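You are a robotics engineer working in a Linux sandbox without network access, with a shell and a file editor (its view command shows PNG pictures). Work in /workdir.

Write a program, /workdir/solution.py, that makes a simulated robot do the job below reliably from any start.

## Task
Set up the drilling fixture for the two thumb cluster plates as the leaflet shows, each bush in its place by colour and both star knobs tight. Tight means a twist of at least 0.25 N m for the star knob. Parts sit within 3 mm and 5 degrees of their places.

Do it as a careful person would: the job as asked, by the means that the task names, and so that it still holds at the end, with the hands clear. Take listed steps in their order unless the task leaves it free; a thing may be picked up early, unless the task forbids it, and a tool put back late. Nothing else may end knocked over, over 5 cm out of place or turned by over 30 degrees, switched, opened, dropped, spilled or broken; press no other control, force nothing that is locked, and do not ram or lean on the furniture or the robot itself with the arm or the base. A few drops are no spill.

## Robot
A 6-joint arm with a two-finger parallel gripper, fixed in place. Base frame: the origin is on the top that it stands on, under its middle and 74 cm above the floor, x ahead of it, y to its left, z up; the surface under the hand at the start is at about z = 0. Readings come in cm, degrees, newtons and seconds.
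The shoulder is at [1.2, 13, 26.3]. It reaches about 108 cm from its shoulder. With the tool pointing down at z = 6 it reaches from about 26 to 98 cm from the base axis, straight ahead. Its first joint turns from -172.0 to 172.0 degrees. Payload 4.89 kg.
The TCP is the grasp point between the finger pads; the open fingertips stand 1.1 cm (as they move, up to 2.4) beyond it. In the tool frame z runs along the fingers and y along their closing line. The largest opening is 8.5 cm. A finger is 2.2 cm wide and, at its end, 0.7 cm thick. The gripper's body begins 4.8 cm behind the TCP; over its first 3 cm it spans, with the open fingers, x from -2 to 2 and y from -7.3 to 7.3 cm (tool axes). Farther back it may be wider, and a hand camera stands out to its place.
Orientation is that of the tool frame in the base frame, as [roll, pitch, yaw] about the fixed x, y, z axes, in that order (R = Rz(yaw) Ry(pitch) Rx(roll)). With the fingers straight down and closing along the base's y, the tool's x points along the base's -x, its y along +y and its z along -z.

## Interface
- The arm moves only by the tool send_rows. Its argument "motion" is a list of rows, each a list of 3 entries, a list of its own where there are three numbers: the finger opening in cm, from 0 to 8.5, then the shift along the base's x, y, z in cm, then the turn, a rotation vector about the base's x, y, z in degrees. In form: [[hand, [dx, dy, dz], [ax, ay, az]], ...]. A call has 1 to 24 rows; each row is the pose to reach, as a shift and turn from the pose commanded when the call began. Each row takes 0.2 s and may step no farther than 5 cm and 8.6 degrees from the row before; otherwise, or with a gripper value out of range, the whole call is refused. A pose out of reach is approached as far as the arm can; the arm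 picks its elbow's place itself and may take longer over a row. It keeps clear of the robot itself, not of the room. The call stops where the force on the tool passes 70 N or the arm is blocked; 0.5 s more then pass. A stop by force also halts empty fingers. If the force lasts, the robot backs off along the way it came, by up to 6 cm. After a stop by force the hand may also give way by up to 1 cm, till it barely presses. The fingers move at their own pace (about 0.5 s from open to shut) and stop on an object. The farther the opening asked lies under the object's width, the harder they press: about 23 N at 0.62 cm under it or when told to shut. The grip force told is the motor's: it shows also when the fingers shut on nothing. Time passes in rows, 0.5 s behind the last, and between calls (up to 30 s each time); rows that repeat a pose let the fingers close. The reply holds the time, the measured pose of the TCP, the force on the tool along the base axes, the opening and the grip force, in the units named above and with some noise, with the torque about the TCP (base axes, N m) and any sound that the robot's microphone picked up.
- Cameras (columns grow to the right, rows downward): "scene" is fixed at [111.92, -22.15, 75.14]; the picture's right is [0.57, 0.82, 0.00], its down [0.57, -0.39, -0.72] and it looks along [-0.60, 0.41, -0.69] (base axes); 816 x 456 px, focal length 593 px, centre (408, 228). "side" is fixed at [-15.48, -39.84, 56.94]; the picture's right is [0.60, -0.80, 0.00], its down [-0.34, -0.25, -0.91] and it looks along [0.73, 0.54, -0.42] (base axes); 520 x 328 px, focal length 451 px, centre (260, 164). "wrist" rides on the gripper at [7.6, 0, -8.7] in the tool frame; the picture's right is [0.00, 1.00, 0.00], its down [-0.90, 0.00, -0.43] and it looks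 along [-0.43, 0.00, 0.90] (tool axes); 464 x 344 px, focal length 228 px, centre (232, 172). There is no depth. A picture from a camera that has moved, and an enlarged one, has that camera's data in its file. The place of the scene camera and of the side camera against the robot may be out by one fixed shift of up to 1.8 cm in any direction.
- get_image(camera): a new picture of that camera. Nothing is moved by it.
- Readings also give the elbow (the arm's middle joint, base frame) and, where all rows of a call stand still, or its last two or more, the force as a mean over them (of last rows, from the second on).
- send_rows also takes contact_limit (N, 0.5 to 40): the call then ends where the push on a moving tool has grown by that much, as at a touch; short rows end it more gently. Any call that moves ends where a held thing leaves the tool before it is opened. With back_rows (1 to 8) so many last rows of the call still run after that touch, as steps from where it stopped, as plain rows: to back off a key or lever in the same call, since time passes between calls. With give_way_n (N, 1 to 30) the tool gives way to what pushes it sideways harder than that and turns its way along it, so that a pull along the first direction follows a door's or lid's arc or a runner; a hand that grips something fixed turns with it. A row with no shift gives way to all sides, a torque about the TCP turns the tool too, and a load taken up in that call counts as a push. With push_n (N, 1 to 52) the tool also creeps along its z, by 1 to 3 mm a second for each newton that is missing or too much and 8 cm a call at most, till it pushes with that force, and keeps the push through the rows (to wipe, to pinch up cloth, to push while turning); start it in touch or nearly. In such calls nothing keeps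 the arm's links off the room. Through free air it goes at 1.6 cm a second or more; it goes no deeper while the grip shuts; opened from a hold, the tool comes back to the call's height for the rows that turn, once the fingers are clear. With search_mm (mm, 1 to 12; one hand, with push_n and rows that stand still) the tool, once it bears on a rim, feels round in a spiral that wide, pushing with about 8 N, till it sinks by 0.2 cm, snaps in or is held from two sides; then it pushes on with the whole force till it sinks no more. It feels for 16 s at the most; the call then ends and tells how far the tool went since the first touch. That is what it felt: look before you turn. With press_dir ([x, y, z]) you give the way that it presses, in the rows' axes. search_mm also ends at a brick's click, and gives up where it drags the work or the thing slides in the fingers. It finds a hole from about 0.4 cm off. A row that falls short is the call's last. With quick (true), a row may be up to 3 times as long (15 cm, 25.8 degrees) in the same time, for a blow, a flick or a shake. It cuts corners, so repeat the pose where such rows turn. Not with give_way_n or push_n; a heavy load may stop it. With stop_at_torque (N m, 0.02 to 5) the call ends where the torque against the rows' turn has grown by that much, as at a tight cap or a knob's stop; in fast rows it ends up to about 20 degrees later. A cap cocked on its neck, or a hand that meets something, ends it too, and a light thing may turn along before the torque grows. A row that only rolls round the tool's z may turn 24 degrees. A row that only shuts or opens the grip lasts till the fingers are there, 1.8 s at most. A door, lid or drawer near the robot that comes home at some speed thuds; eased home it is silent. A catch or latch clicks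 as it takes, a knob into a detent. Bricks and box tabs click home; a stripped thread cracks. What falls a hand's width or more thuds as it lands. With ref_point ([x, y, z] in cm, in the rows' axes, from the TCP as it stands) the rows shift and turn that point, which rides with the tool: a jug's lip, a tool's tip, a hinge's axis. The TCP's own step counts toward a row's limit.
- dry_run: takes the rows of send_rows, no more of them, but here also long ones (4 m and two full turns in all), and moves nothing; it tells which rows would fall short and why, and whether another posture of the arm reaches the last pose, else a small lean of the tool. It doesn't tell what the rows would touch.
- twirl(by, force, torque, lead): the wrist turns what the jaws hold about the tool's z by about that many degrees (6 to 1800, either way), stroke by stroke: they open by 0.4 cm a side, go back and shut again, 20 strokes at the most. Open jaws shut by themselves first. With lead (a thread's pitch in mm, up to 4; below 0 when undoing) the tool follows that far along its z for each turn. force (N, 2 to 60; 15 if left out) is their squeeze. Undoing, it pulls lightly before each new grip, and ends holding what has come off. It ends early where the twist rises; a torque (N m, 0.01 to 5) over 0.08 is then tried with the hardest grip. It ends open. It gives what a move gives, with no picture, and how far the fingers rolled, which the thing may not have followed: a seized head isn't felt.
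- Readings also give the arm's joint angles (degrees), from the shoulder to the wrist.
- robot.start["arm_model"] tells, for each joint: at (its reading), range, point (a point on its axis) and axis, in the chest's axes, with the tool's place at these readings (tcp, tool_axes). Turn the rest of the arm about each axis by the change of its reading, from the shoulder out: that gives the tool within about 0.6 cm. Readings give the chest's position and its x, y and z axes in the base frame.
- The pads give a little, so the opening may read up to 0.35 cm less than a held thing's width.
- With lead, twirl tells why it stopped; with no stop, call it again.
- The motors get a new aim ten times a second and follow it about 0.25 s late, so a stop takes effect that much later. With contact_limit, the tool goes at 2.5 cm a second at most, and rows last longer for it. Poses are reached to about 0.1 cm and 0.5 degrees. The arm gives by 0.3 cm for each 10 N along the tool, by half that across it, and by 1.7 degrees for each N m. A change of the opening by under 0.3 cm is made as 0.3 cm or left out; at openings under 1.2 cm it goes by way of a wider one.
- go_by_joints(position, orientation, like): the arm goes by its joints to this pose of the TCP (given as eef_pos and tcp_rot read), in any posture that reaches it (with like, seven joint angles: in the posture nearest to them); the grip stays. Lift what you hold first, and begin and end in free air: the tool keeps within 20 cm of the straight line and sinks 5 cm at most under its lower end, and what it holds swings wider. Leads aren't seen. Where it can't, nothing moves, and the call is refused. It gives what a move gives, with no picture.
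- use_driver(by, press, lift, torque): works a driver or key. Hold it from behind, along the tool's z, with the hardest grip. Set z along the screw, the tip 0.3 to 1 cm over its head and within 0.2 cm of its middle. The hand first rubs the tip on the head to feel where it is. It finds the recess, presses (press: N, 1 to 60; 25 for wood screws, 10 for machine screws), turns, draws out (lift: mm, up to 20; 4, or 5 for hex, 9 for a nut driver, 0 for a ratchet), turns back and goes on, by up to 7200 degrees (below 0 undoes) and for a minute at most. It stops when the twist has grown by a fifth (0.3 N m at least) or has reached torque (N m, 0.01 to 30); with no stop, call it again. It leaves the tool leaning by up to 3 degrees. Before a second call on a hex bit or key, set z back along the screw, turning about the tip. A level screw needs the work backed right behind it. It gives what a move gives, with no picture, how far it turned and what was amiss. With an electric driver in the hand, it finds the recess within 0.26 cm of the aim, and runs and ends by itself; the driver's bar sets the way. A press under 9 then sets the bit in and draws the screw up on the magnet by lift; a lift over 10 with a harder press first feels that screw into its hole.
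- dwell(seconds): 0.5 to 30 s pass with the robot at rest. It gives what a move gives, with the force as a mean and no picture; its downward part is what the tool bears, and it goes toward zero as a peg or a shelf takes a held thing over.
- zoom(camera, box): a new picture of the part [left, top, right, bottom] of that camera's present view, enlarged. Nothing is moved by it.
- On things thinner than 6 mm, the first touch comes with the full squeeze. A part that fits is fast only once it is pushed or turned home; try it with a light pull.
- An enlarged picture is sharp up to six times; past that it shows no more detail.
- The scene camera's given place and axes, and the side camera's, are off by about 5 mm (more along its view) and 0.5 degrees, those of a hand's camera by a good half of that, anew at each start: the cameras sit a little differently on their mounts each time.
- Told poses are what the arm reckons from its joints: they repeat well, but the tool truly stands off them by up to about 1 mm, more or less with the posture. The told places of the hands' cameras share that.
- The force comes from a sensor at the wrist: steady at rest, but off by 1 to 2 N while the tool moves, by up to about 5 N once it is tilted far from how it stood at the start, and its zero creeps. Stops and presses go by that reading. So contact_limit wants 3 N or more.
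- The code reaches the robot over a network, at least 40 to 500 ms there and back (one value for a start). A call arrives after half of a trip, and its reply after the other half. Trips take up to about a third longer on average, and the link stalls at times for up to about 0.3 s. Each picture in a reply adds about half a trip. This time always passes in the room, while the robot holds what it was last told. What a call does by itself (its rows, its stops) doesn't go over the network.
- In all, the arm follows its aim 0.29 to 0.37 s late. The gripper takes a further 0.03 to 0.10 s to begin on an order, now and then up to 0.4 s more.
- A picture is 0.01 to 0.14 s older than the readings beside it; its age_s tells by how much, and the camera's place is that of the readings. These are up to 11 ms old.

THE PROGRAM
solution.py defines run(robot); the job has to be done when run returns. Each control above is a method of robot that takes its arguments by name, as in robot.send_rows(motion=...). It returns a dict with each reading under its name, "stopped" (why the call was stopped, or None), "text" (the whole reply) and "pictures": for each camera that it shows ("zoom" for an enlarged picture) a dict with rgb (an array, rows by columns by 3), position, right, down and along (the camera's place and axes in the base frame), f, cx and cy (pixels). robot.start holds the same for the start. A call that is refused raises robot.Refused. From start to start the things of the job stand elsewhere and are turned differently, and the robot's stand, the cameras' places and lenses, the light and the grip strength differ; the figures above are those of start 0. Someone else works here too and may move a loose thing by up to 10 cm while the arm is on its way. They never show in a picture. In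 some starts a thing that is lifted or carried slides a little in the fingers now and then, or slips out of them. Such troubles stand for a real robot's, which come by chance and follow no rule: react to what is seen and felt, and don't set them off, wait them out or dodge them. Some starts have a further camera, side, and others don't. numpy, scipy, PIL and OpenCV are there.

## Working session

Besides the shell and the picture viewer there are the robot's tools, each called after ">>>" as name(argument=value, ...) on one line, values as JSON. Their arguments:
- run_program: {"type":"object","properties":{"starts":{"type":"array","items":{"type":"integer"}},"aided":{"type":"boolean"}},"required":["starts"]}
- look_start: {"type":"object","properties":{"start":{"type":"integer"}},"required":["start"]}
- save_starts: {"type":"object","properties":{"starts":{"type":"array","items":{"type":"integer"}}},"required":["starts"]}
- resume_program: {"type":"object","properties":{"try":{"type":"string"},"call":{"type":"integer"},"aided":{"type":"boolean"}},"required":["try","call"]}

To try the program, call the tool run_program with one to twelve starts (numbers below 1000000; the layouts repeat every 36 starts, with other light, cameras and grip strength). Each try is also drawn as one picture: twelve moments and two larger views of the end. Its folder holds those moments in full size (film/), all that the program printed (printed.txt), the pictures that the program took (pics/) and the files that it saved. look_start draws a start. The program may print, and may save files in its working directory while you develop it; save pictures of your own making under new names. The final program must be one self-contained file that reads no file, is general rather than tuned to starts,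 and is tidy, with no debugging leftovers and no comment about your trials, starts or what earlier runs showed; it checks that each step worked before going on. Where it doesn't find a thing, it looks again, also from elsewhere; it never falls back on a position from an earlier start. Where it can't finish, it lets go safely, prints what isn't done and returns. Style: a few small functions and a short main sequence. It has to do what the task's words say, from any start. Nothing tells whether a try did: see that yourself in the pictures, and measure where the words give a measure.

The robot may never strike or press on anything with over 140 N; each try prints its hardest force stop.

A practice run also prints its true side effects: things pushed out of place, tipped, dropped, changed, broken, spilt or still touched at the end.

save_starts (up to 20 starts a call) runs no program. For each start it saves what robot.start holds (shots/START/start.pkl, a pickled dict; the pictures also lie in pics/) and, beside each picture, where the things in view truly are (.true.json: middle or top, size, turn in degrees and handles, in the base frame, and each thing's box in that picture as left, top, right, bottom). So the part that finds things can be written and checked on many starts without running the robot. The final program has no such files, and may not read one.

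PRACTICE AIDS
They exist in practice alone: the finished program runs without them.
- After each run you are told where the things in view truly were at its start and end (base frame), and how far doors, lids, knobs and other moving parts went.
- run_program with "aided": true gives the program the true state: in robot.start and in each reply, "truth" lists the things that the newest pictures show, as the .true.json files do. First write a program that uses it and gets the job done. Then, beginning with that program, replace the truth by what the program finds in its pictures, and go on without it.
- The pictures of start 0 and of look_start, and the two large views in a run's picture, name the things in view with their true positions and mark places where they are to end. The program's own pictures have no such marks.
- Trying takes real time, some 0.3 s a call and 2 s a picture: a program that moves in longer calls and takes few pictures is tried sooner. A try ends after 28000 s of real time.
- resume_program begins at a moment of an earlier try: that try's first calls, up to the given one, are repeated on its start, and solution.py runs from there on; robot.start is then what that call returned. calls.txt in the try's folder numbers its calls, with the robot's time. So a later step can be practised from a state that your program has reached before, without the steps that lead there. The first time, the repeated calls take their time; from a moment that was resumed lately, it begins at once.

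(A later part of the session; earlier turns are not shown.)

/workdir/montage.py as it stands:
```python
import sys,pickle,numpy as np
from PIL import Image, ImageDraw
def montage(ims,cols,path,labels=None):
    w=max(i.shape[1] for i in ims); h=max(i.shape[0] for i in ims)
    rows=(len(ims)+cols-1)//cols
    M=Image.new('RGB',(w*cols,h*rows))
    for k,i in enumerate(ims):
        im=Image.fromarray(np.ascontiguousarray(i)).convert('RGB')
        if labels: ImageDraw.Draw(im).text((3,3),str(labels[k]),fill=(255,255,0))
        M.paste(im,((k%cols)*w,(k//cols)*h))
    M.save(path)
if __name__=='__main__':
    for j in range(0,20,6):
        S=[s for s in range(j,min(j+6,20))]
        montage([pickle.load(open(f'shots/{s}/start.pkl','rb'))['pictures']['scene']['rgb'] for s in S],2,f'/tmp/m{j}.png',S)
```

```bash
cd /workdir; d=$(ls -d runs/* | tail -1); cat $d/printed.txt; cat $d/calls.txt; ls $d/pics
```

```text
1.1078736782073975 time_s: 1.8
eef_pos: [39.67, 16.56, 27.52]
tcp_rot: [179.9, -0.1, -179.9]
wrist_force: [-0.2, -0.2, 0.3]
wrist_torque: [0.02, -0.02, 0.01]
gripper_width: 8.53
gripper_force: 0.0
joint angles: [5.2, -14.8, 0.0, 128.4, 113.4, 89.9, 5.1]
elbow: [-4.9, -0.3, 67.38]
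joints allow a turn about the tool's z of: [170.0, -180.0]
chest position: [0.01, 0.01, 26.29]
chest axes: [[1.0, 0.0, 0.0], [0.0, 1.0, 0.0], [0.0, 0.0, 1.0]] dict_keys(['stopped', 'text', 'time_s', 'eef_pos', 'tcp_rot', 'wrist_force', 'wrist_torque', 'gripper_width', 'gripper_force', 'joint angles', 'elbow', "joints allow a turn about the tool's z of", 'chest position', 'chest axes', 'pictures']) []
0.7644455432891846 time_s: 3.0
eef_pos: [45.02, 17.03, 20.01]
tcp_rot: [-179.9, -0.2, -179.9]
wrist_force: [-0.5, -0.4, 1.1]
wrist_torque: [0.03, -0.08, 0.01]
gripper_width: 8.53
gripper_force: 0.2
joint angles: [5.2, -0.1, 0.0, 128.9, 128.5, 90.0, 5.1]
elbow: [5.92, 0.71, 68.8]
chest position: [0.01, 0.01, 26.29]
chest axes: [[1.0, 0.0, 0.0], [0.0, 1.0, 0.0], [0.0, 0.0, 1.0]] dict_keys(['stopped', 'text', 'time_s', 'eef_pos', 'tcp_rot', 'wrist_force', 'wrist_torque', 'gripper_width', 'gripper_force', 'joint angles', 'elbow', 'chest position', 'chest axes', 'pictures']) []
0.6953320503234863 taken dict_keys(['stopped', 'text', 'taken', 'pictures']) ['wrist']
0.49996280670166016 2.00 times; it has an f, cx and cy of its own dict_keys(['stopped', 'text', '2.00 times; it has an f, cx and cy of its own', 'pictures']) ['zoom'] (344, 464, 3)
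0.4920778274536133 1.00 times; it has an f, cx and cy of its own dict_keys(['stopped', 'text', '1.00 times; it has an f, cx and cy of its own', 'pictures']) ['zoom'] (344, 464, 3)
0.46679067611694336 1.72 times; it has an f, cx and cy of its own dict_keys(['stopped', 'text', '1.72 times; it has an f, cx and cy of its own', 'pictures']) ['zoom'] (344, 464, 3)
0.8085677623748779 time_s: 4.4
eef_pos: [45.01, 17.03, 20.01]
tcp_rot: [180.0, -0.1, -179.9]
wrist_force: [-0.6, -0.5, 1.0]
mean force: [-0.61, -0.4, 1.11]
wrist_torque: [0.04, -0.1, 0.02]
gripper_width: 8.53
gripper_force: 0.2
joint angles: [5.2, -0.2, 0.0, 129.0, 128.8, 90.0, 5.1]
elbow: [5.81, 0.68, 68.78]
chest position: [0.01, 0.01, 26.29]
chest axes: [[1.0, 0.0, 0.0], [0.0, 1.0, 0.0], [0.0, 0.0, 1.0]] dict_keys(['stopped', 'text', 'time_s', 'eef_pos', 'tcp_rot', 'wrist_force', 'mean force', 'wrist_torque', 'gripper_width', 'gripper_force', 'joint angles', 'elbow', 'chest position', 'chest axes', 'pictures']) []
1.2004773616790771 time_s: 6.1
eef_pos: [45.01, 17.03, 20.0]
tcp_rot: [180.0, -0.1, -179.9]
wrist_force: [-0.6, -0.5, 1.3]
mean force: [-0.58, -0.41, 1.1]
wrist_torque: [0.05, -0.09, 0.02]
gripper_width: 0.0
gripper_force: 17.4
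joint angles: [5.2, -0.2, 0.0, 129.0, 128.8, 90.0, 5.1]
elbow: [5.81, 0.68, 68.78]
joints allow a turn about the tool's z of: [170.0, -180.0]
chest position: [0.01, 0.01, 26.29]
chest axes: [[1.0, 0.0, 0.0], [0.0, 1.0, 0.0], [0.0, 0.0, 1.0]] dict_keys(['stopped', 'text', 'time_s', 'eef_pos', 'tcp_rot', 'wrist_force', 'mean force', 'wrist_torque', 'gripper_width', 'gripper_force', 'joint angles', 'elbow', "joints allow a turn about the tool's z of", 'chest position', 'chest axes', 'pictures']) []
['Refused', 'start']
1 1.8 s send_rows
2 3.0 s go_by_joints
3 3.0 s get_image
4 3.1 s zoom
5 3.2 s zoom
6 3.3 s zoom
7 4.4 s dwell
8 6.1 s send_rows
000_scene.json
000_scene.png
000_side.json
000_side.png
000_wrist.json
000_wrist.png
003_wrist.json
003_wrist.png
004_zoom.json
004_zoom.png
005_zoom.json
005_zoom.png
006_zoom.json
006_zoom.png
```

```bash
mkdir -p /workdir/dev; cd /workdir; cat > dev/x0.py <<'EOF'
import numpy as np, time, pickle
from scipy.spatial.transform import Rotation as Rot
def Rz(a): return Rot.from_euler('z',a,degrees=True).as_matrix()
def Ry(a): return Rot.from_euler('y',a,degrees=True).as_matrix()
def Rx(a): return Rot.from_euler('x',a,degrees=True).as_matrix()
DOWN=np.diag([-1.,1,-1])
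CAM=np.array([7.64,0,-8.6]); CAMA=np.array([-0.4276,0,0.904])
class Arm:
    def __init__(s,robot):
        s.robot=robot; s.take(robot.start); s.p=s.mp.copy(); s.R=s.mR.copy(); s.g=min(8.5,robot.start['gripper_width']); s.log=[]
    def take(s,r):
        s.r=r; s.mp=np.array(r['eef_pos'],float); s.mR=Rot.from_euler('xyz',r['tcp_rot'],degrees=True).as_matrix()
    def move(s,p=None,R=None,g=None,step=4.5,ang=8.0,hold=0,**kw):
        p=s.p if p is None else np.array(p,float); R=s.R if R is None else R; g=s.g if g is None else g
        while True:
            d=p-s.p; w=Rot.from_matrix(R@s.R.T).as_rotvec(degrees=True)
            n=max(1,int(np.ceil(max(np.linalg.norm(d)/step,np.linalg.norm(w)/ang))))
            m=min(n,24-hold)
            rows=[[float(g),(d*i/n).tolist(),(w*i/n).tolist()] for i in range(1,m+1)]
            if m==n: rows+=[rows[-1]]*hold
            r=s.robot.send_rows(motion=rows,**kw); s.take(r); s.g=g
            s.p=s.p+d*m/n; s.R=Rot.from_rotvec(w*m/n,degrees=True).as_matrix()@s.R
            if r['stopped']:
                print('STOP',r['stopped']); s.p=s.mp.copy(); s.R=s.mR.copy(); return r
            if m==n: return r
    def shot(s,tag,target=None,z=1,cam='wrist'):
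        if z==1: pic=s.robot.get_image(camera=cam)['pictures'][cam]
        else:
            if cam=='wrist':
                c=s.mp+s.mR@CAM; v=s.mR.T@(np.array(target)-c); v=np.array([v[1],v@[-0.904,0,-0.4276],v@CAMA]); W,H=464,344
                u=v[:2]/v[2]*227.5+[232,172]
            else:
                P=s.robot.start['pictures'][cam]; v=np.array([P['right'],P['down'],P['along']])@(np.array(target)-P['position']); H,W=P['rgb'].shape[:2]
                u=v[:2]/v[2]*P['f']+[P['cx'],P['cy']]
            h=np.array([W,H])/2/z; u=np.clip(u,h,[W,H]-h)
            pic=s.robot.zoom(camera=cam,box=[float(x) for x in (*(u-h),*(u+h))])['pictures']['zoom']
        s.log.append(dict(tag=tag,pic=pic,p=s.mp.copy(),R=s.mR.copy(),w=s.r['gripper_width'],q=s.r['joint angles'],cam=cam))
        return pic
    def view(s,target,dist,yaw,tilt):
        R=Rz(yaw)@Ry(tilt)@DOWN
        c=np.array(target)-dist*(R@CAMA)
        s.move(c-R@CAM,R,hold=2)
    def save(s): pickle.dump(s.log,open('log.pkl','wb'))
EOF
cat > dev/e1.py <<'EOF'
def run(robot):
    a=Arm(robot)
    T={}
    for t in robot.start['truth']: T.setdefault(t['name'],[]).append(t)
    B=np.array([50,19,2.])
    a.view([55,15,0],48,0,25); a.shot('top')
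    for yaw,tilt in [(0,25),(0,0),(90,25),(90,0),(170,25),(90,25),(0,25),(-80,25),(-80,0)]:
        a.view(B,26,yaw,tilt); print(a.r['joint angles'])
        a.shot('base')
        for dx in (-9,0,9): a.shot('base',B+[dx,0,0],3)
    for name in ['thumb cluster plate','backing board','drill template','clamp strap','clamp washer','locating pin','wide drill bush','narrow drill bush','star knob']:
        t=T[name][0]; c=np.array(t['centre'],float)
        big=t['size'][0]>10
        if name.startswith('thumb'):
            a.view(c+[0,0,0],30,-170,0) if False else a.view(c,28,0,45)
        else:
            a.view(c,24,0,25)
        print(name,a.r['joint angles'])
        a.shot(name,c,2 if big else 6)
        if big:
            d=Rz(t['yaw'])[:,0]
            for k in (-4.5,0,4.5): a.shot(name,c+k*d,4.5)
        if not name.startswith('thumb'):
            a.view(c,24,0,-25); a.shot(name,c,2 if big else 6)
    a.save()
EOF
cat dev/x0.py dev/e1.py > solution.py
```

```text
(no output)
```

>>> run_program(starts=[0], aided=true)

```text
start 0: the program ran to its end; ended at 77 s after 90 calls; force stops 0; side effects: none; picture: runs/006_start0/film.png
truly, at the start (base frame, cm): backing board middle [48.5, 28.8, 0.5], turned 2.0 degrees; thumb cluster plate middle [22.6, 12.0, 1.6], turned 16.0 degrees; thumb cluster plate middle [19.9, 20.8, 1.6], turned 18.0 degrees; drill template middle [66.2, 29.6, 0.5], turned 177.0 degrees; wide drill bush middle [69.0, 4.9, 1.0], turned -164.0 degrees; narrow drill bush middle [66.1, 17.5, 1.0], turned 165.0 degrees; narrow drill bush middle [82.5, 27.7, 1.0], turned 157.0 degrees; wide drill bush middle [80.9, 6.8, 1.0], turned -9.0 degrees; locating pin middle [71.8, 20.5, 3.0], turned -1.0 degrees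; clamp strap middle [47.8, 8.2, 0.5], turned 151.0 degrees; clamp washer middle [79.8, 20.3, 2.2], turned -1.0 degrees; locating pin middle [75.8, 20.4, 3.0], turned -1.0 degrees; clamp strap middle [69.2, 10.5, 0.5], turned -176.0 degrees; clamp washer middle [83.8, 20.2, 2.2], turned -1.0 degrees; star knob middle [75.5, 39.0, 1.3], turned 83.0 degrees; star knob middle [79.5, 47.3, 1.3], turned 12.0 degrees
truly, at the end (base frame, cm): backing board middle [48.5, 28.8, 0.5], turned 2.0 degrees; thumb cluster plate middle [22.6, 12.0, 1.6], turned 16.0 degrees; thumb cluster plate middle [19.9, 20.8, 1.6], turned 18.0 degrees; drill template middle [66.2, 29.6, 0.5], turned 177.0 degrees; wide drill bush middle [69.0, 4.9, 1.0], turned -164.0 degrees; narrow drill bush middle [66.1, 17.5, 1.0], turned 165.0 degrees; narrow drill bush middle [82.5, 27.7, 1.0], turned 157.0 degrees; wide drill bush middle [80.9, 6.8, 1.0], turned -9.0 degrees; locating pin middle [71.8, 20.5, 3.0], turned -1.0 degrees; clamp strap middle [47.8, 8.2, 0.5], turned 151.0 degrees; clamp washer middle [79.8, 20.3, 2.2], turned -1.0 degrees; locating pin middle [75.8, 20.4, 3.0], turned -1.0 degrees; clamp strap middle [69.2, 10.5, 0.5], turned -176.0 degrees; clamp washer middle [83.8, 20.2, 2.2], turned -1.0 degrees; star knob middle [75.5, 39.0, 1.3], turned 83.0 degrees; star knob middle [79.5, 47.3, 1.3], turned 12.0 degrees
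[5.5, 24.1, 0.0, 100.0, 99.4, 87.7, 5.0]
[7.8, 6.3, 0.0, 128.1, 134.5, 90.2, 7.9]
[22.1, 18.8, 0.0, 112.5, 121.3, 113.0, -65.8]
[2.8, 8.7, 0.0, 125.4, 134.5, 90.0, -87.0]
[13.8, 7.4, 0.0, 141.3, 171.9, 99.9, -158.1]
[22.2, 18.7, 0.0, 112.6, 121.6, 113.0, -65.9]
[5.6, 24.2, 0.0, 99.8, 99.0, 87.8, 5.3]
[-9.5, 9.8, 0.0, 125.2, 125.9, 66.6, 68.8]
[11.5, 11.4, 0.0, 121.9, 133.4, 90.1, 91.5]
thumb cluster plate [-1.9, 9.7, 0.0, 125.0, 89.7, 91.4, -1.1]
backing board [15.0, 29.7, 0.0, 97.4, 103.0, 83.9, 13.7]
drill template [12.1, 49.9, 0.0, 61.2, 86.6, 84.8, 10.9]
clamp strap [-5.3, 21.9, 0.0, 109.9, 107.1, 92.4, -4.7]
clamp washer [4.3, 76.9, 0.0, 5.3, 54.8, 88.2, 3.9]
locating pin [4.8, 54.0, 0.0, 49.5, 75.9, 87.9, 4.1]
wide drill bush [-6.6, 47.0, 0.0, 65.7, 85.2, 93.1, -5.9]
narrow drill bush [2.9, 45.5, 0.0, 68.6, 86.6, 88.7, 2.5]
star knob [16.3, 78.8, 0.0, 2.8, 56.8, 82.9, 14.8]
```

```bash
cd /workdir; d=$(ls -d runs/* | tail -1); python3 - <<EOF
import pickle
from montage import montage
L=pickle.load(open('$d/log.pkl','rb'))
print(len(L))
montage([l['pic']['rgb'] for l in L[:13]],4,'/tmp/a.png',[f"{i} {l['tag']}" for i,l in enumerate(L[:13])])
montage([l['pic']['rgb'] for l in L[37:]],4,'/tmp/b.png',[f"{i+37} {l['tag']}" for i,l in enumerate(L[37:])])
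EOF
```

```text
63
```

View /tmp/a.png

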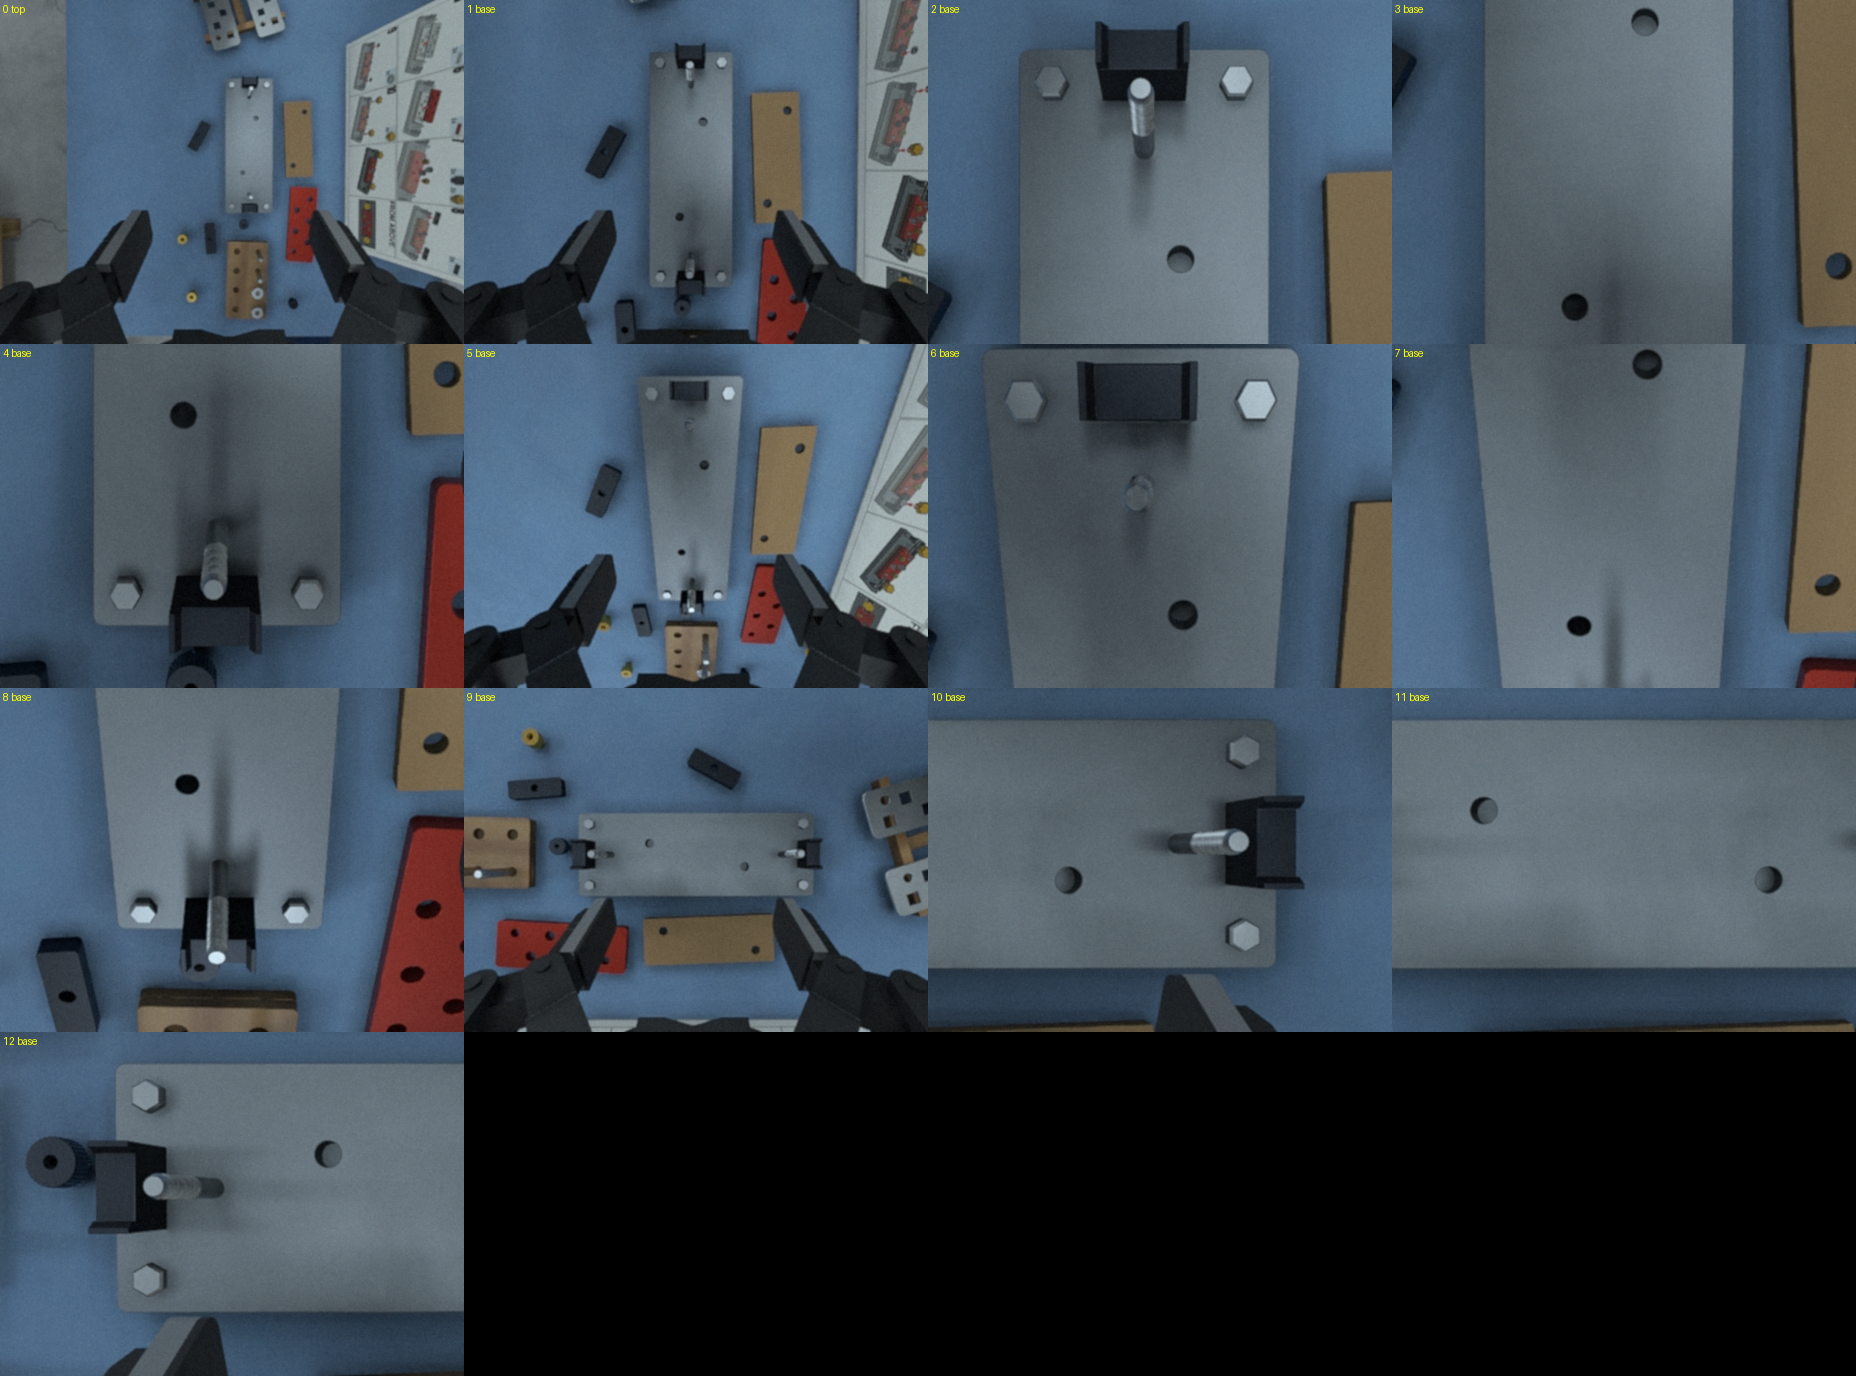

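View /tmp/b.png

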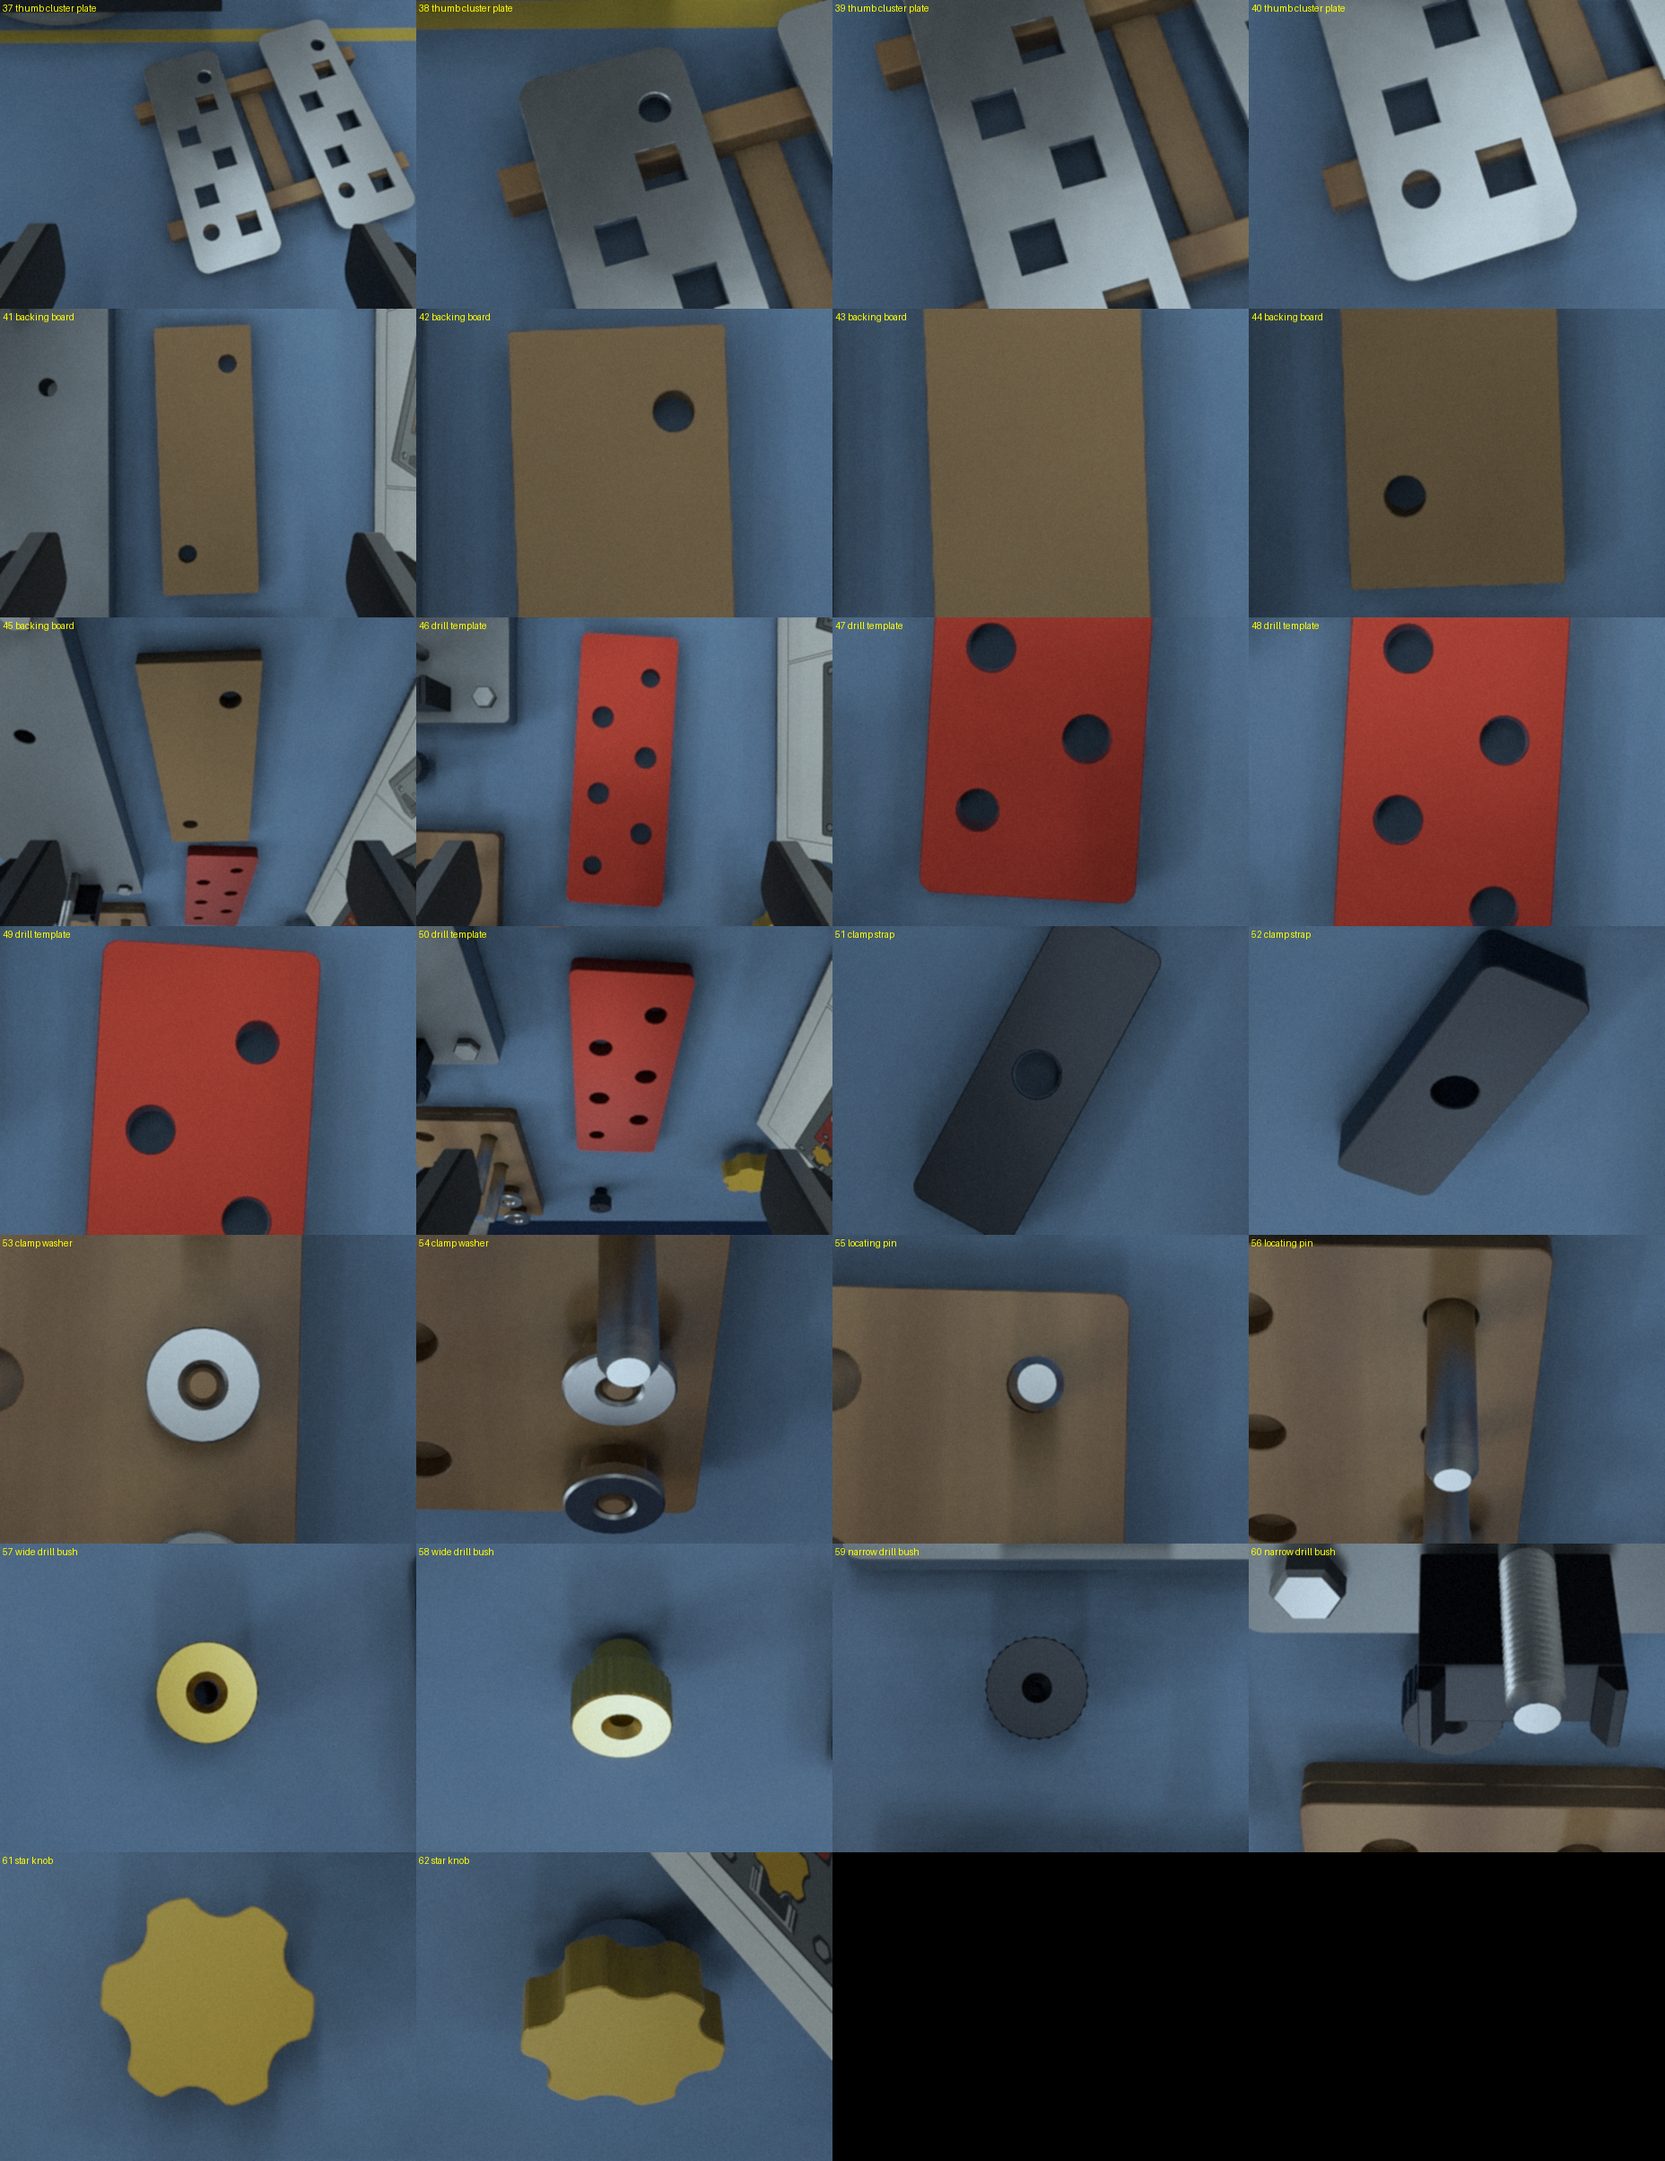

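```bash
cd /workdir; cat > dev/meas.py <<'EOF'
import pickle,numpy as np,cv2
from scipy.spatial.transform import Rotation as Rot
from scipy.optimize import least_squares
from scipy.ndimage import map_coordinates, gaussian_filter
def Rz(a): return Rot.from_euler('z',a,degrees=True).as_matrix()
class Pic:
    def __init__(s,d):
        s.rgb=d['rgb']; s.p=np.array(d['position'],float); A=np.array([d['right'],d['down'],d['along']],float)
        u,_,v=np.linalg.svd(A); s.A=u@v; s.f=d['f']; s.c=np.array([d['cx'],d['cy']],float)
        s.im=gaussian_filter(np.log(d['rgb'].astype(np.float32)+8),(0.7,0.7,0))
    def pose(s,e):
        return s.p+s.A.T@e[:3], Rot.from_rotvec(e[3:6],degrees=True).as_matrix()@s.A
    def proj(s,X,e):
        p,A=s.pose(e); v=(X-p)@A.T
        return v[...,:2]/v[...,2:]*s.f*(1+(e[6] if len(e)>6 else 0))+s.c-0.5
    def ray(s,u,z,e):
        p,A=s.pose(e); d=np.append((np.array(u)+0.5-s.c)/s.f,1)@A
        return p+d*(z-p[2])/d[2]
    def ortho(s,e,c,yaw,w,h,k):
        xs,ys=np.meshgrid((np.arange(int(w*k))+.5)/k-w/2,h/2-(np.arange(int(h*k))+.5)/k)
        X=np.stack([xs,ys,0*xs],-1)@Rz(yaw).T+c
        u=s.proj(X,e).astype(np.float32)
        return cv2.remap(s.rgb,u[...,0],u[...,1],cv2.INTER_CUBIC)
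    def edges(s,X,T,e,rng):
        u=s.proj(X,e); t=s.proj(X+0.01*T,e)-u; t/=np.linalg.norm(t,axis=1)[:,None]; n=np.c_[t[:,1],-t[:,0]]
        k=np.arange(-rng-1,rng+1.01,0.5)
        P=u[:,None]+k[None,:,None]*n[:,None]
        H,W=s.im.shape[:2]
        ok=((P[...,0]>1)&(P[...,0]<W-2)&(P[...,1]>1)&(P[...,1]<H-2)).all(1)
        v=np.stack([map_coordinates(s.im[...,c],[P[...,1],P[...,0]],order=1) for c in range(3)],-1)
        v=np.exp(v)
        g=np.linalg.norm(v[:,2:]-v[:,:-2],axis=2); kk=k[1:-1]
        i=np.clip(g.argmax(1),1,len(kk)-2); r=np.arange(len(i))
        a,b,c=g[r,i-1],g[r,i],g[r,i+1]
        off=kk[i]+0.5*np.clip(0.5*(a-c)/np.minimum(a-2*b+c,-1e-6),-1,1)
        return u+off[:,None]*n,n,ok&(b>5)&(g.argmax(1)==i)
def circ(c,r,n=32):
    a=np.arange(n)*2*np.pi/n
    return np.array(c)+r*np.c_[np.cos(a),np.sin(a),0*a],np.c_[-np.sin(a),np.cos(a),0*a]
def seg(a,b,n=20):
    a=np.array(a,float);b=np.array(b,float); t=(b-a)/np.linalg.norm(b-a)
    return a+(b-a)*((np.arange(n)+.5)/n)[:,None],np.tile(t,(n,1))
def rect(x,y,l,w,z,m=0.6,n=20):
    return [seg([x-l+m,y+s*w,z],[x+l-m,y+s*w,z],2*n) for s in(-1,1)]+[seg([x+s*l,y-w+m,z],[x+s*l,y+w-m,z],n) for s in(-1,1)]
def cat(L): return np.vstack([l[0] for l in L]),np.vstack([l[1] for l in L])
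def fit(pics,model,x0,rngs=(12,6,3,2,2)):
    x=np.array(x0,float)
    for rng in rngs:
        X,T,e=model(x); obs=[p.edges(X,T,e,rng) for p in pics]
        def res(y):
            X,T,e=model(y)
            return np.concatenate([((p.proj(X,e)-u)*n).sum(1)[ok] for p,(u,n,ok) in zip(pics,obs)]+[(y-x)*1e-2])
        s=least_squares(res,x,loss='cauchy',f_scale=rng/6); x=s.x
    print('n',len(s.fun),'med',np.median(abs(s.fun)))
    return x
EOF
cat > dev/m1.py <<'EOF'
from meas import *
np.set_printoptions(precision=3,suppress=True,linewidth=150)
L=pickle.load(open('../runs/006_start0/log.pkl','rb')); P=[Pic(l['pic']) for l in L]
e0=np.zeros(6)
for z in (1.5,2.0):
  print([P[9].ray(u,z,e0) for u in [(115,125),(351,125),(351,208),(115,208),(185,156),(280,178)]])
  print([P[1].ray(u,z,e0) for u in [(186,52),(268,52),(268,286),(186,286),(215,217),(239,122)]])
M=np.array([l['R'].T@(p.p-l['p']) for l,p in zip(L,P)]); print(M.mean(0),M.std(0))
M=np.array([p.A@l['R'] for l,p in zip(L,P)]); print(M.mean(0),M.std(0))
EOF
cd dev; python3 m1.py
```

```text
[array([63.421, 13.775,  1.5  ]), array([35.99 , 13.813,  1.5  ]), array([35.952, 23.489,  1.5  ]), array([63.492, 23.429,  1.5  ]), array([55.312, 17.386,  1.5  ]), array([44.252, 19.967,  1.5  ])]
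[array([36.21 , 13.788,  1.5  ]), array([36.199, 23.279,  1.5  ]), array([63.417, 23.336,  1.5  ]), array([63.417, 13.754,  1.5  ]), array([55.339, 17.142,  1.5  ]), array([44.289, 19.929,  1.5  ])]
[array([63.167, 13.872,  2.   ]), array([36.253, 13.909,  2.   ]), array([36.216, 23.402,  2.   ]), array([63.237, 23.344,  2.   ]), array([55.211, 17.414,  2.   ]), array([44.36 , 19.947,  2.   ])]
[array([36.467, 13.887,  2.   ]), array([36.455, 23.199,  2.   ]), array([63.16 , 23.255,  2.   ]), array([63.16 , 13.854,  2.   ]), array([55.234, 17.178,  2.   ]), array([44.393, 19.912,  2.   ])]
[ 7.644  0.01  -8.602] [0.037 0.034 0.024]
[[-0.     1.    -0.001]
 [-0.903 -0.    -0.43 ]
 [-0.43   0.001  0.903]] [[0.001 0.    0.001]
 [0.001 0.001 0.001]
 [0.001 0.001 0.001]]
```

```bash
cd /workdir/dev; cat > m2.py <<'EOF'
from meas import *
np.set_printoptions(precision=3,suppress=True,linewidth=150)
L=pickle.load(open('../runs/006_start0/log.pkl','rb')); P=[Pic(l['pic']) for l in L]
pics=[P[i] for i in range(1,37) if i%4!=1]
def model(x):
    e=x[:7]*[1,1,1,1,1,1,.01]; cx,cy,z,yaw,l,w,h1x,h1y,h2x,h2y,r=x[7:]
    X,T=cat(rect(0,0,l,w,0,m=.8)+[circ([h1x,h1y,0],r),circ([h2x,h2y,0],r)])
    R=Rz(yaw); return X@R.T+[cx,cy,z],T@R.T,e
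x=fit(pics,model,[0]*7+[49.8,18.6,1.8,0,13.5,4.7,-5.5,1.35,5.5,-1.35,.53],rngs=(14,10,6,3,2,2))
print(x)
e=x[:7]*[1,1,1,1,1,1,.01]
np.save('e0.npy',x)
X,T,_=model(x)
for k in range(0,27,3):
    o=[]
    for p in pics[k:k+3]:
        u,n,ok=p.edges(X,T,e,3); d=((p.proj(X,e)-u)*n).sum(1)
        for a,b in ((120,152),(152,184)):
            m=ok[a:b]
            if m.sum()>20:
                s=np.linalg.lstsq(np.c_[n[a:b][m],np.ones(m.sum())],d[a:b][m],rcond=None)[0]; o.append(s/p.f*26*10)
    print(np.array(o).ravel())
EOF
python3 m2.py
```

```text
n 2440 med 0.301106850829601
[ 0.054  0.039 -0.085 -0.141 -0.019 -0.131 -2.542 49.792 18.522  1.752 -0.159 13.923  4.898 -5.703  1.424  5.552 -1.331  0.539]
[-0.084  0.078  0.096 -0.069  0.045  0.113 -0.04  -0.046 -0.069 -0.078  0.063 -0.059]
[ 0.141  0.038 -0.028  0.127  0.043 -0.048  0.115  0.165 -0.143  0.186  0.162 -0.167]
[ 0.095 -0.093  0.072  0.147 -0.049  0.081  0.019 -0.071  0.091  0.008 -0.084  0.086]
[-0.152 -0.083 -0.073 -0.121 -0.145 -0.098  0.072  0.121 -0.058  0.069  0.139 -0.057]
[ 0.001 -0.008 -0.055 -0.069 -0.082 -0.028 -0.138 -0.251  0.112 -0.185 -0.235  0.093]
[0.163 0.032 0.07  0.21  0.038 0.105 0.127 0.029 0.114 0.134 0.036 0.128]
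[-0.042 -0.224  0.091 -0.052 -0.223  0.112  0.011 -0.339 -0.075  0.034 -0.263 -0.056]
[0.121 0.063 0.112 0.123 0.151 0.091 0.161 0.217 0.093 0.166 0.202 0.07 ]
[ 0.145 -0.139 -0.159  0.093 -0.087 -0.202 -0.015 -0.011 -0.098 -0.042  0.004 -0.095]
```

```bash
cd /workdir/dev; cat > m3.py <<'EOF'
from meas import *
import matplotlib
np.set_printoptions(precision=3,suppress=True,linewidth=150)
L=pickle.load(open('../runs/006_start0/log.pkl','rb')); P=[Pic(l['pic']) for l in L]
EOF
cat > m3.py <<'EOF'
from meas import *
np.set_printoptions(precision=3,suppress=True,linewidth=150)
L=pickle.load(open('../runs/006_start0/log.pkl','rb')); P=[Pic(l['pic']) for l in L]
pics=[P[i] for i in range(1,37) if i%4!=1]
for ff in (0,0.01):
  def model(x):
    e=x[:7]*[1,1,1,1,1,1,ff]; cx,cy,z,yaw,l,w,h1x,h1y,h2x,h2y,r=x[7:]
    X,T=cat(rect(0,0,l,w,0,m=.8)+[circ([h1x,h1y,0],r),circ([h2x,h2y,0],r)])
    R=Rz(yaw); return X@R.T+[cx,cy,z],T@R.T,e
  x=fit(pics,model,[0]*7+[49.8,18.6,1.8,0,13.5,4.7,-5.5,1.35,5.5,-1.35,.53],rngs=(14,10,6,3,2,2))
  print(x)
  e=x[:7]*[1,1,1,1,1,1,ff]
  def m2(x):
    cx,cy,z,yaw,l,w,h1x,h1y,h2x,h2y,r=x
    X,T=cat(rect(0,0,l,w,0,m=.8)+[circ([h1x,h1y,0],r),circ([h2x,h2y,0],r)])
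    R=Rz(yaw); return X@R.T+[cx,cy,0.9+0*z],T@R.T,e
  print(fit(P[42:45],m2,[48.5,28.8,.9,2,7.8,2.8,-5.6,1.4,5.5,-1.4,.53],rngs=(20,14,10,6,3,2,2)))
  print(fit(P[41:42],m2,[48.5,28.8,.9,2,7.8,2.8,-5.6,1.4,5.5,-1.4,.53],rngs=(10,6,3,2,2)))
  print(fit(P[1:2],m2,[48.5,28.8,.9,2,7.8,2.8,-5.6,1.4,5.5,-1.4,.53],rngs=(6,3,2,2)))
  print(fit(P[9:10],m2,[48.5,28.8,.9,2,7.8,2.8,-5.6,1.4,5.5,-1.4,.53],rngs=(6,3,2,2)))
  print(fit(P[0:1],m2,[48.5,28.8,.9,2,7.8,2.8,-5.6,1.4,5.5,-1.4,.53],rngs=(6,3,2,2)))
print([ (p.f,p.c) for p in P[:5]])
EOF
python3 m3.py
```

```text
n 2439 med 0.30869302648197644
[ 0.071 -0.008 -0.451 -0.045  0.015 -0.17   0.    49.792 18.529  1.739 -0.185 13.766  4.842 -5.638  1.41   5.491 -1.317  0.534]
n 235 med 0.22787097046139348
[48.357 28.797  0.9    1.864  7.892  2.823 -5.668  1.418  5.473 -1.317  0.551]
n 195 med 0.10774255668751177
[48.356 28.8    0.9    1.85   7.899  2.832 -5.667  1.423  5.477 -1.312  0.544]
n 186 med 0.07230306209064527
[48.311 28.951  0.9    1.76   7.884  2.818 -5.653  1.405  5.495 -1.336  0.514]
n 195 med 0.061611545033304904
[48.337 28.938  0.9    1.805  7.903  2.823 -5.665  1.409  5.47  -1.309  0.496]
n 187 med 0.09428231966768444
[48.253 28.995  0.9    1.953  7.874  2.801 -5.238  1.119  5.555 -0.859 -0.   ]
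n 2440 med 0.301106850829601
[ 0.054  0.039 -0.085 -0.141 -0.019 -0.131 -2.542 49.792 18.522  1.752 -0.159 13.923  4.898 -5.703  1.424  5.552 -1.331  0.539]
n 234 med 0.21741428212949285
[48.358 28.794  0.9    1.903  7.975  2.853 -5.726  1.433  5.533 -1.33   0.557]
n 195 med 0.10949204832553107
[48.357 28.796  0.9    1.892  7.981  2.862 -5.725  1.438  5.537 -1.325  0.55 ]
n 186 med 0.06713451952563351
[48.281 29.075  0.9    1.77   7.985  2.855 -5.724  1.423  5.566 -1.353  0.52 ]
n 195 med 0.05870285575762001
[48.311 29.055  0.9    1.832  7.997  2.855 -5.732  1.426  5.537 -1.324  0.502]
n 182 med 0.08871330601866793
[48.082 29.26   0.9    1.967  8.022  2.853 -5.743  1.474  5.461 -2.399  0.469]
[(227.5, array([232., 172.])), (227.5, array([232., 172.])), (682.8, array([231.4, 409.7])), (682.3, array([231.9, 172.4])), (682.3, array([232.3, -63.3]))]
```

```bash
cd /workdir/dev; cat > m4.py <<'EOF'
from meas import *
import sys; sys.path.append('..')
from montage import montage
np.set_printoptions(precision=3,suppress=True,linewidth=170)
L=pickle.load(open('../runs/006_start0/log.pkl','rb')); P=[Pic(l['pic']) for l in L]
pics=[P[i] for i in range(1,37) if i%4!=1]
def model(x):
    e=x[:6]; cx,cy,z,yaw,l,w,h1x,h1y,h2x,h2y,r=x[6:]
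    X,T=cat(rect(0,0,13.6,w,0,m=.8)+[circ([h1x,h1y,0],r),circ([h2x,h2y,0],r)])
    R=Rz(yaw); return X@R.T+[cx,cy,z],T@R.T,e
x=fit(pics,model,[0]*6+[49.8,18.6,1.8,0,13.5,4.7,-5.5,1.35,5.5,-1.35,.53],rngs=(14,10,6,3,2,2))
print(x); e=x[:6]; B=x[6:9]; by=x[9]
def holes(pics,c,yaw,H,l=7.8,w=2.8,sq=(),rngs=(14,10,6,3,2,2)):
    def m(x):
        cx,cy,yaw,l,w=x[:5]; Hh=x[5:].reshape(-1,3)
        X,T=cat(rect(0,0,l,w,0,m=.9 if l>5 else .4)+[circ([a,b,0],r) for a,b,r in Hh[:len(H)]]+sum([rect(a,b,r,r,0,m=.1,n=5) for a,b,r in Hh[len(H):]],[]))
        R=Rz(yaw); return X@R.T+[cx,cy,c[2]],T@R.T,e
    x=fit(pics,m,[c[0],c[1],yaw,l,w]+list(np.ravel(list(H)+list(sq))),rngs)
    print(x[:5]); print(x[5:].reshape(-1,3))
print('board');holes(P[42:45],[48.4,28.8,.9],2,[[-5.6,1.4,.54],[5.4,-1.3,.54]])
print('templ');holes(P[47:50],[66.1,29.6,1.0],177,[[-5.6,1.4,.54],[5.4,-1.3,.54],[-3.6,-1.3,.6],[-1.4,1.3,.6],[0.8,-1.3,.6],[3.0,1.3,.6]],rngs=(20,14,10,6,3,2,2))
print('plate');holes(P[38:41],[22.6,12,1.7],16,[[-5.6,1.4,.54],[5.4,-1.3,.54]])
print('strap');holes(P[51:52],[47.8,8.2,1.0],151,[[0,0,.48]],l=3.2,w=1.1,rngs=(20,14,10,6,3,2,2))
ims=[P[37].ortho(e,[22.6,12,1.7],16,17,7,40),P[46].ortho(e,[66.1,29.6,1.0],177,17,7,40)]
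ims+=[P[10].ortho(e,B+[-10,0,0],by,17,7,40),P[12].ortho(e,B+[10,0,0],by,17,7,40)]
montage(ims,2,'/tmp/a.png')
def circle(pics,c,r,rngs=(10,6,3,2,2),fixz=False):
    def m(x):
        X,T=circ(x[:3] if not fixz else [x[0],x[1],c[2]],x[3],48); return X,T,e
    x=fit(pics,m,list(c)+[r],rngs); return x
def tri(obs):
    A=np.zeros((3,3));b=np.zeros(3)
    for i,u in obs:
        p=P[i].pose(e)[0]; d=P[i].ray(u,0,e)-p; d/=np.linalg.norm(d); M=np.eye(3)-np.outer(d,d); A+=M;b+=M@p
    return np.linalg.solve(A,b)
loc=lambda X:(X-B)@Rz(by)+[0,0,B[2]]
s1=tri([(2,(212,89)),(10,(309,153))]); s2=tri([(4,(213,245)),(8,(217,269)),(12,(153,155))]); print('studs',loc(s1),loc(s2))
c=circle([P[i] for i in (4,8,12)],s2,.3,(3,2,2)); print(loc(c[:3]),c[3])
c=circle([P[i] for i in (2,10)],s1,.3,(3,2,2)); print(loc(c[:3]),c[3])
print('heel top',[loc(tri(o)) for o in [[(2,(180,30)),(10,(368,120))],[(2,(250,30)),(10,(368,189))],[(2,(250,68)),(10,(329,189))],[(2,(168,22)),(10,(376,108))],[(2,(260,22)),(10,(376,199))],[(2,(172,100)),(10,(298,113))]]])
k=1856/1683
def U(i,x,y): return (x*k-((i-37)%4)*464,y*k-((i-37)//4)*344)
print('washer',circle(P[53:55],P[53].ray(U(53,205,1399),2.4,e),1.15), circle(P[53:54],P[53].ray(U(53,205,1399),2.4,e),.5,(4,3,2),True))
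print('pin',circle(P[55:57],P[55].ray(U(55,1047,1398),5.4,e),.35,(5,3,2)))
print('bush',circle(P[57:59],P[57].ray(U(57,209,1711),1.9,e),1),circle(P[57:59],P[57].ray(U(57,209,1711),1.9,e),.42,(5,3,2)))
print('bush',circle(P[59:60],P[59].ray(U(59,1047,1705),1.9,e),1,fixz=True),circle(P[59:60],P[59].ray(U(59,1047,1705),1.9,e),.3,(4,3,2),True))
im=P[61].ortho(e,P[61].ray(U(61,210,2022),2.6,e),0,5,5,100).astype(float)
m=(im[...,0]>im[...,2]+10).astype(np.uint8); c=max(cv2.findContours(m,0,1)[0],key=len)[:,0].astype(float); M=cv2.moments(m); c-=[M['m10']/M['m00'],M['m01']/M['m00']]
a=np.degrees(np.arctan2(-c[:,1],c[:,0])); r=np.hypot(*c.T)/100; ph=np.angle((r-r.mean())@np.exp(6j*np.radians(a)),deg=True)/6; print('knob',ph,[round(r[abs((a-ph-t+30)%60-30)<1].mean(),3) for t in range(-30,31,3)])
EOF
python3 m4.py
```

```text
n 2437 med 0.3096548590453781
[ 0.07  -0.009 -0.131 -0.045  0.016 -0.19  49.794 18.536  1.741 -0.205 13.5    4.783 -5.571  1.393  5.424 -1.301  0.528]
board
n 235 med 0.2147903187140583
[48.358 28.798  1.855  7.788  2.786]
[[-5.593  1.401  0.544]
 [ 5.4   -1.299  0.544]]
templ
n 480 med 0.12055758483329976
[ 66.118  29.63  176.366   7.78    2.79 ]
[[-5.6    1.4    0.559]
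 [ 5.393 -1.295  0.563]
 [-3.602 -1.292  0.635]
 [-1.41   1.303  0.642]
 [ 0.791 -1.297  0.642]
 [ 2.99   1.307  0.643]]
plate
n 258 med 0.17022963092395427
[22.429 12.055 16.024  7.801  2.795]
[[-5.577  1.399  0.534]
 [ 5.419 -1.3    0.554]]
strap
n 138 med 0.0970328737022714
[ 47.647   8.257 151.126   3.203   1.105]
[[-0.009  0.005  0.493]]
studs [-9.616  0.     7.141] [9.879 0.018 6.744]
n 147 med 0.3105691105521714
[ 9.887 -0.003  6.753] 0.31261419419816777
n 100 med 0.13310214387198177
[-9.577  0.008  7.313] 0.30434003508940605
heel top [array([-12.691,  -1.157,   4.813]), array([-13.357,   1.249,   3.606]), array([-13.693,   1.36 ,   0.114]), array([-12.992,  -1.57 ,   4.76 ]), array([-13.296,   1.578,   4.231]), array([-9.696, -1.302,  6.196])]
n 90 med 0.20668271680549244
n 52 med 0.05022379459194352
washer [79.725 20.314  2.256  1.111] [79.726 20.315  2.4    0.501]
n 84 med 0.09895411833671652
pin [71.725 20.521  5.292  0.347]
n 100 med 0.06265486122405606
n 100 med 0.09624531446752072
bush [68.903  4.973  1.8    0.961] [68.902  4.973  1.802  0.402]
n 50 med 0.26749308868267097
n 52 med 0.043499675761519196
bush [65.941 17.529  1.9    0.989] [65.941 17.531  1.9    0.291]
knob 22.37210573285478 [np.float64(1.611), np.float64(1.621), np.float64(1.641), np.float64(1.688), np.float64(1.756), np.float64(1.866), np.float64(1.965), np.float64(1.997), np.float64(2.001), np.float64(1.999), np.float64(2.003), np.float64(2.0), np.float64(2.0), np.float64(1.997), np.float64(1.964), np.float64(1.861), np.float64(1.754), np.float64(1.685), np.float64(1.641), np.float64(1.62), np.float64(1.611)]
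```

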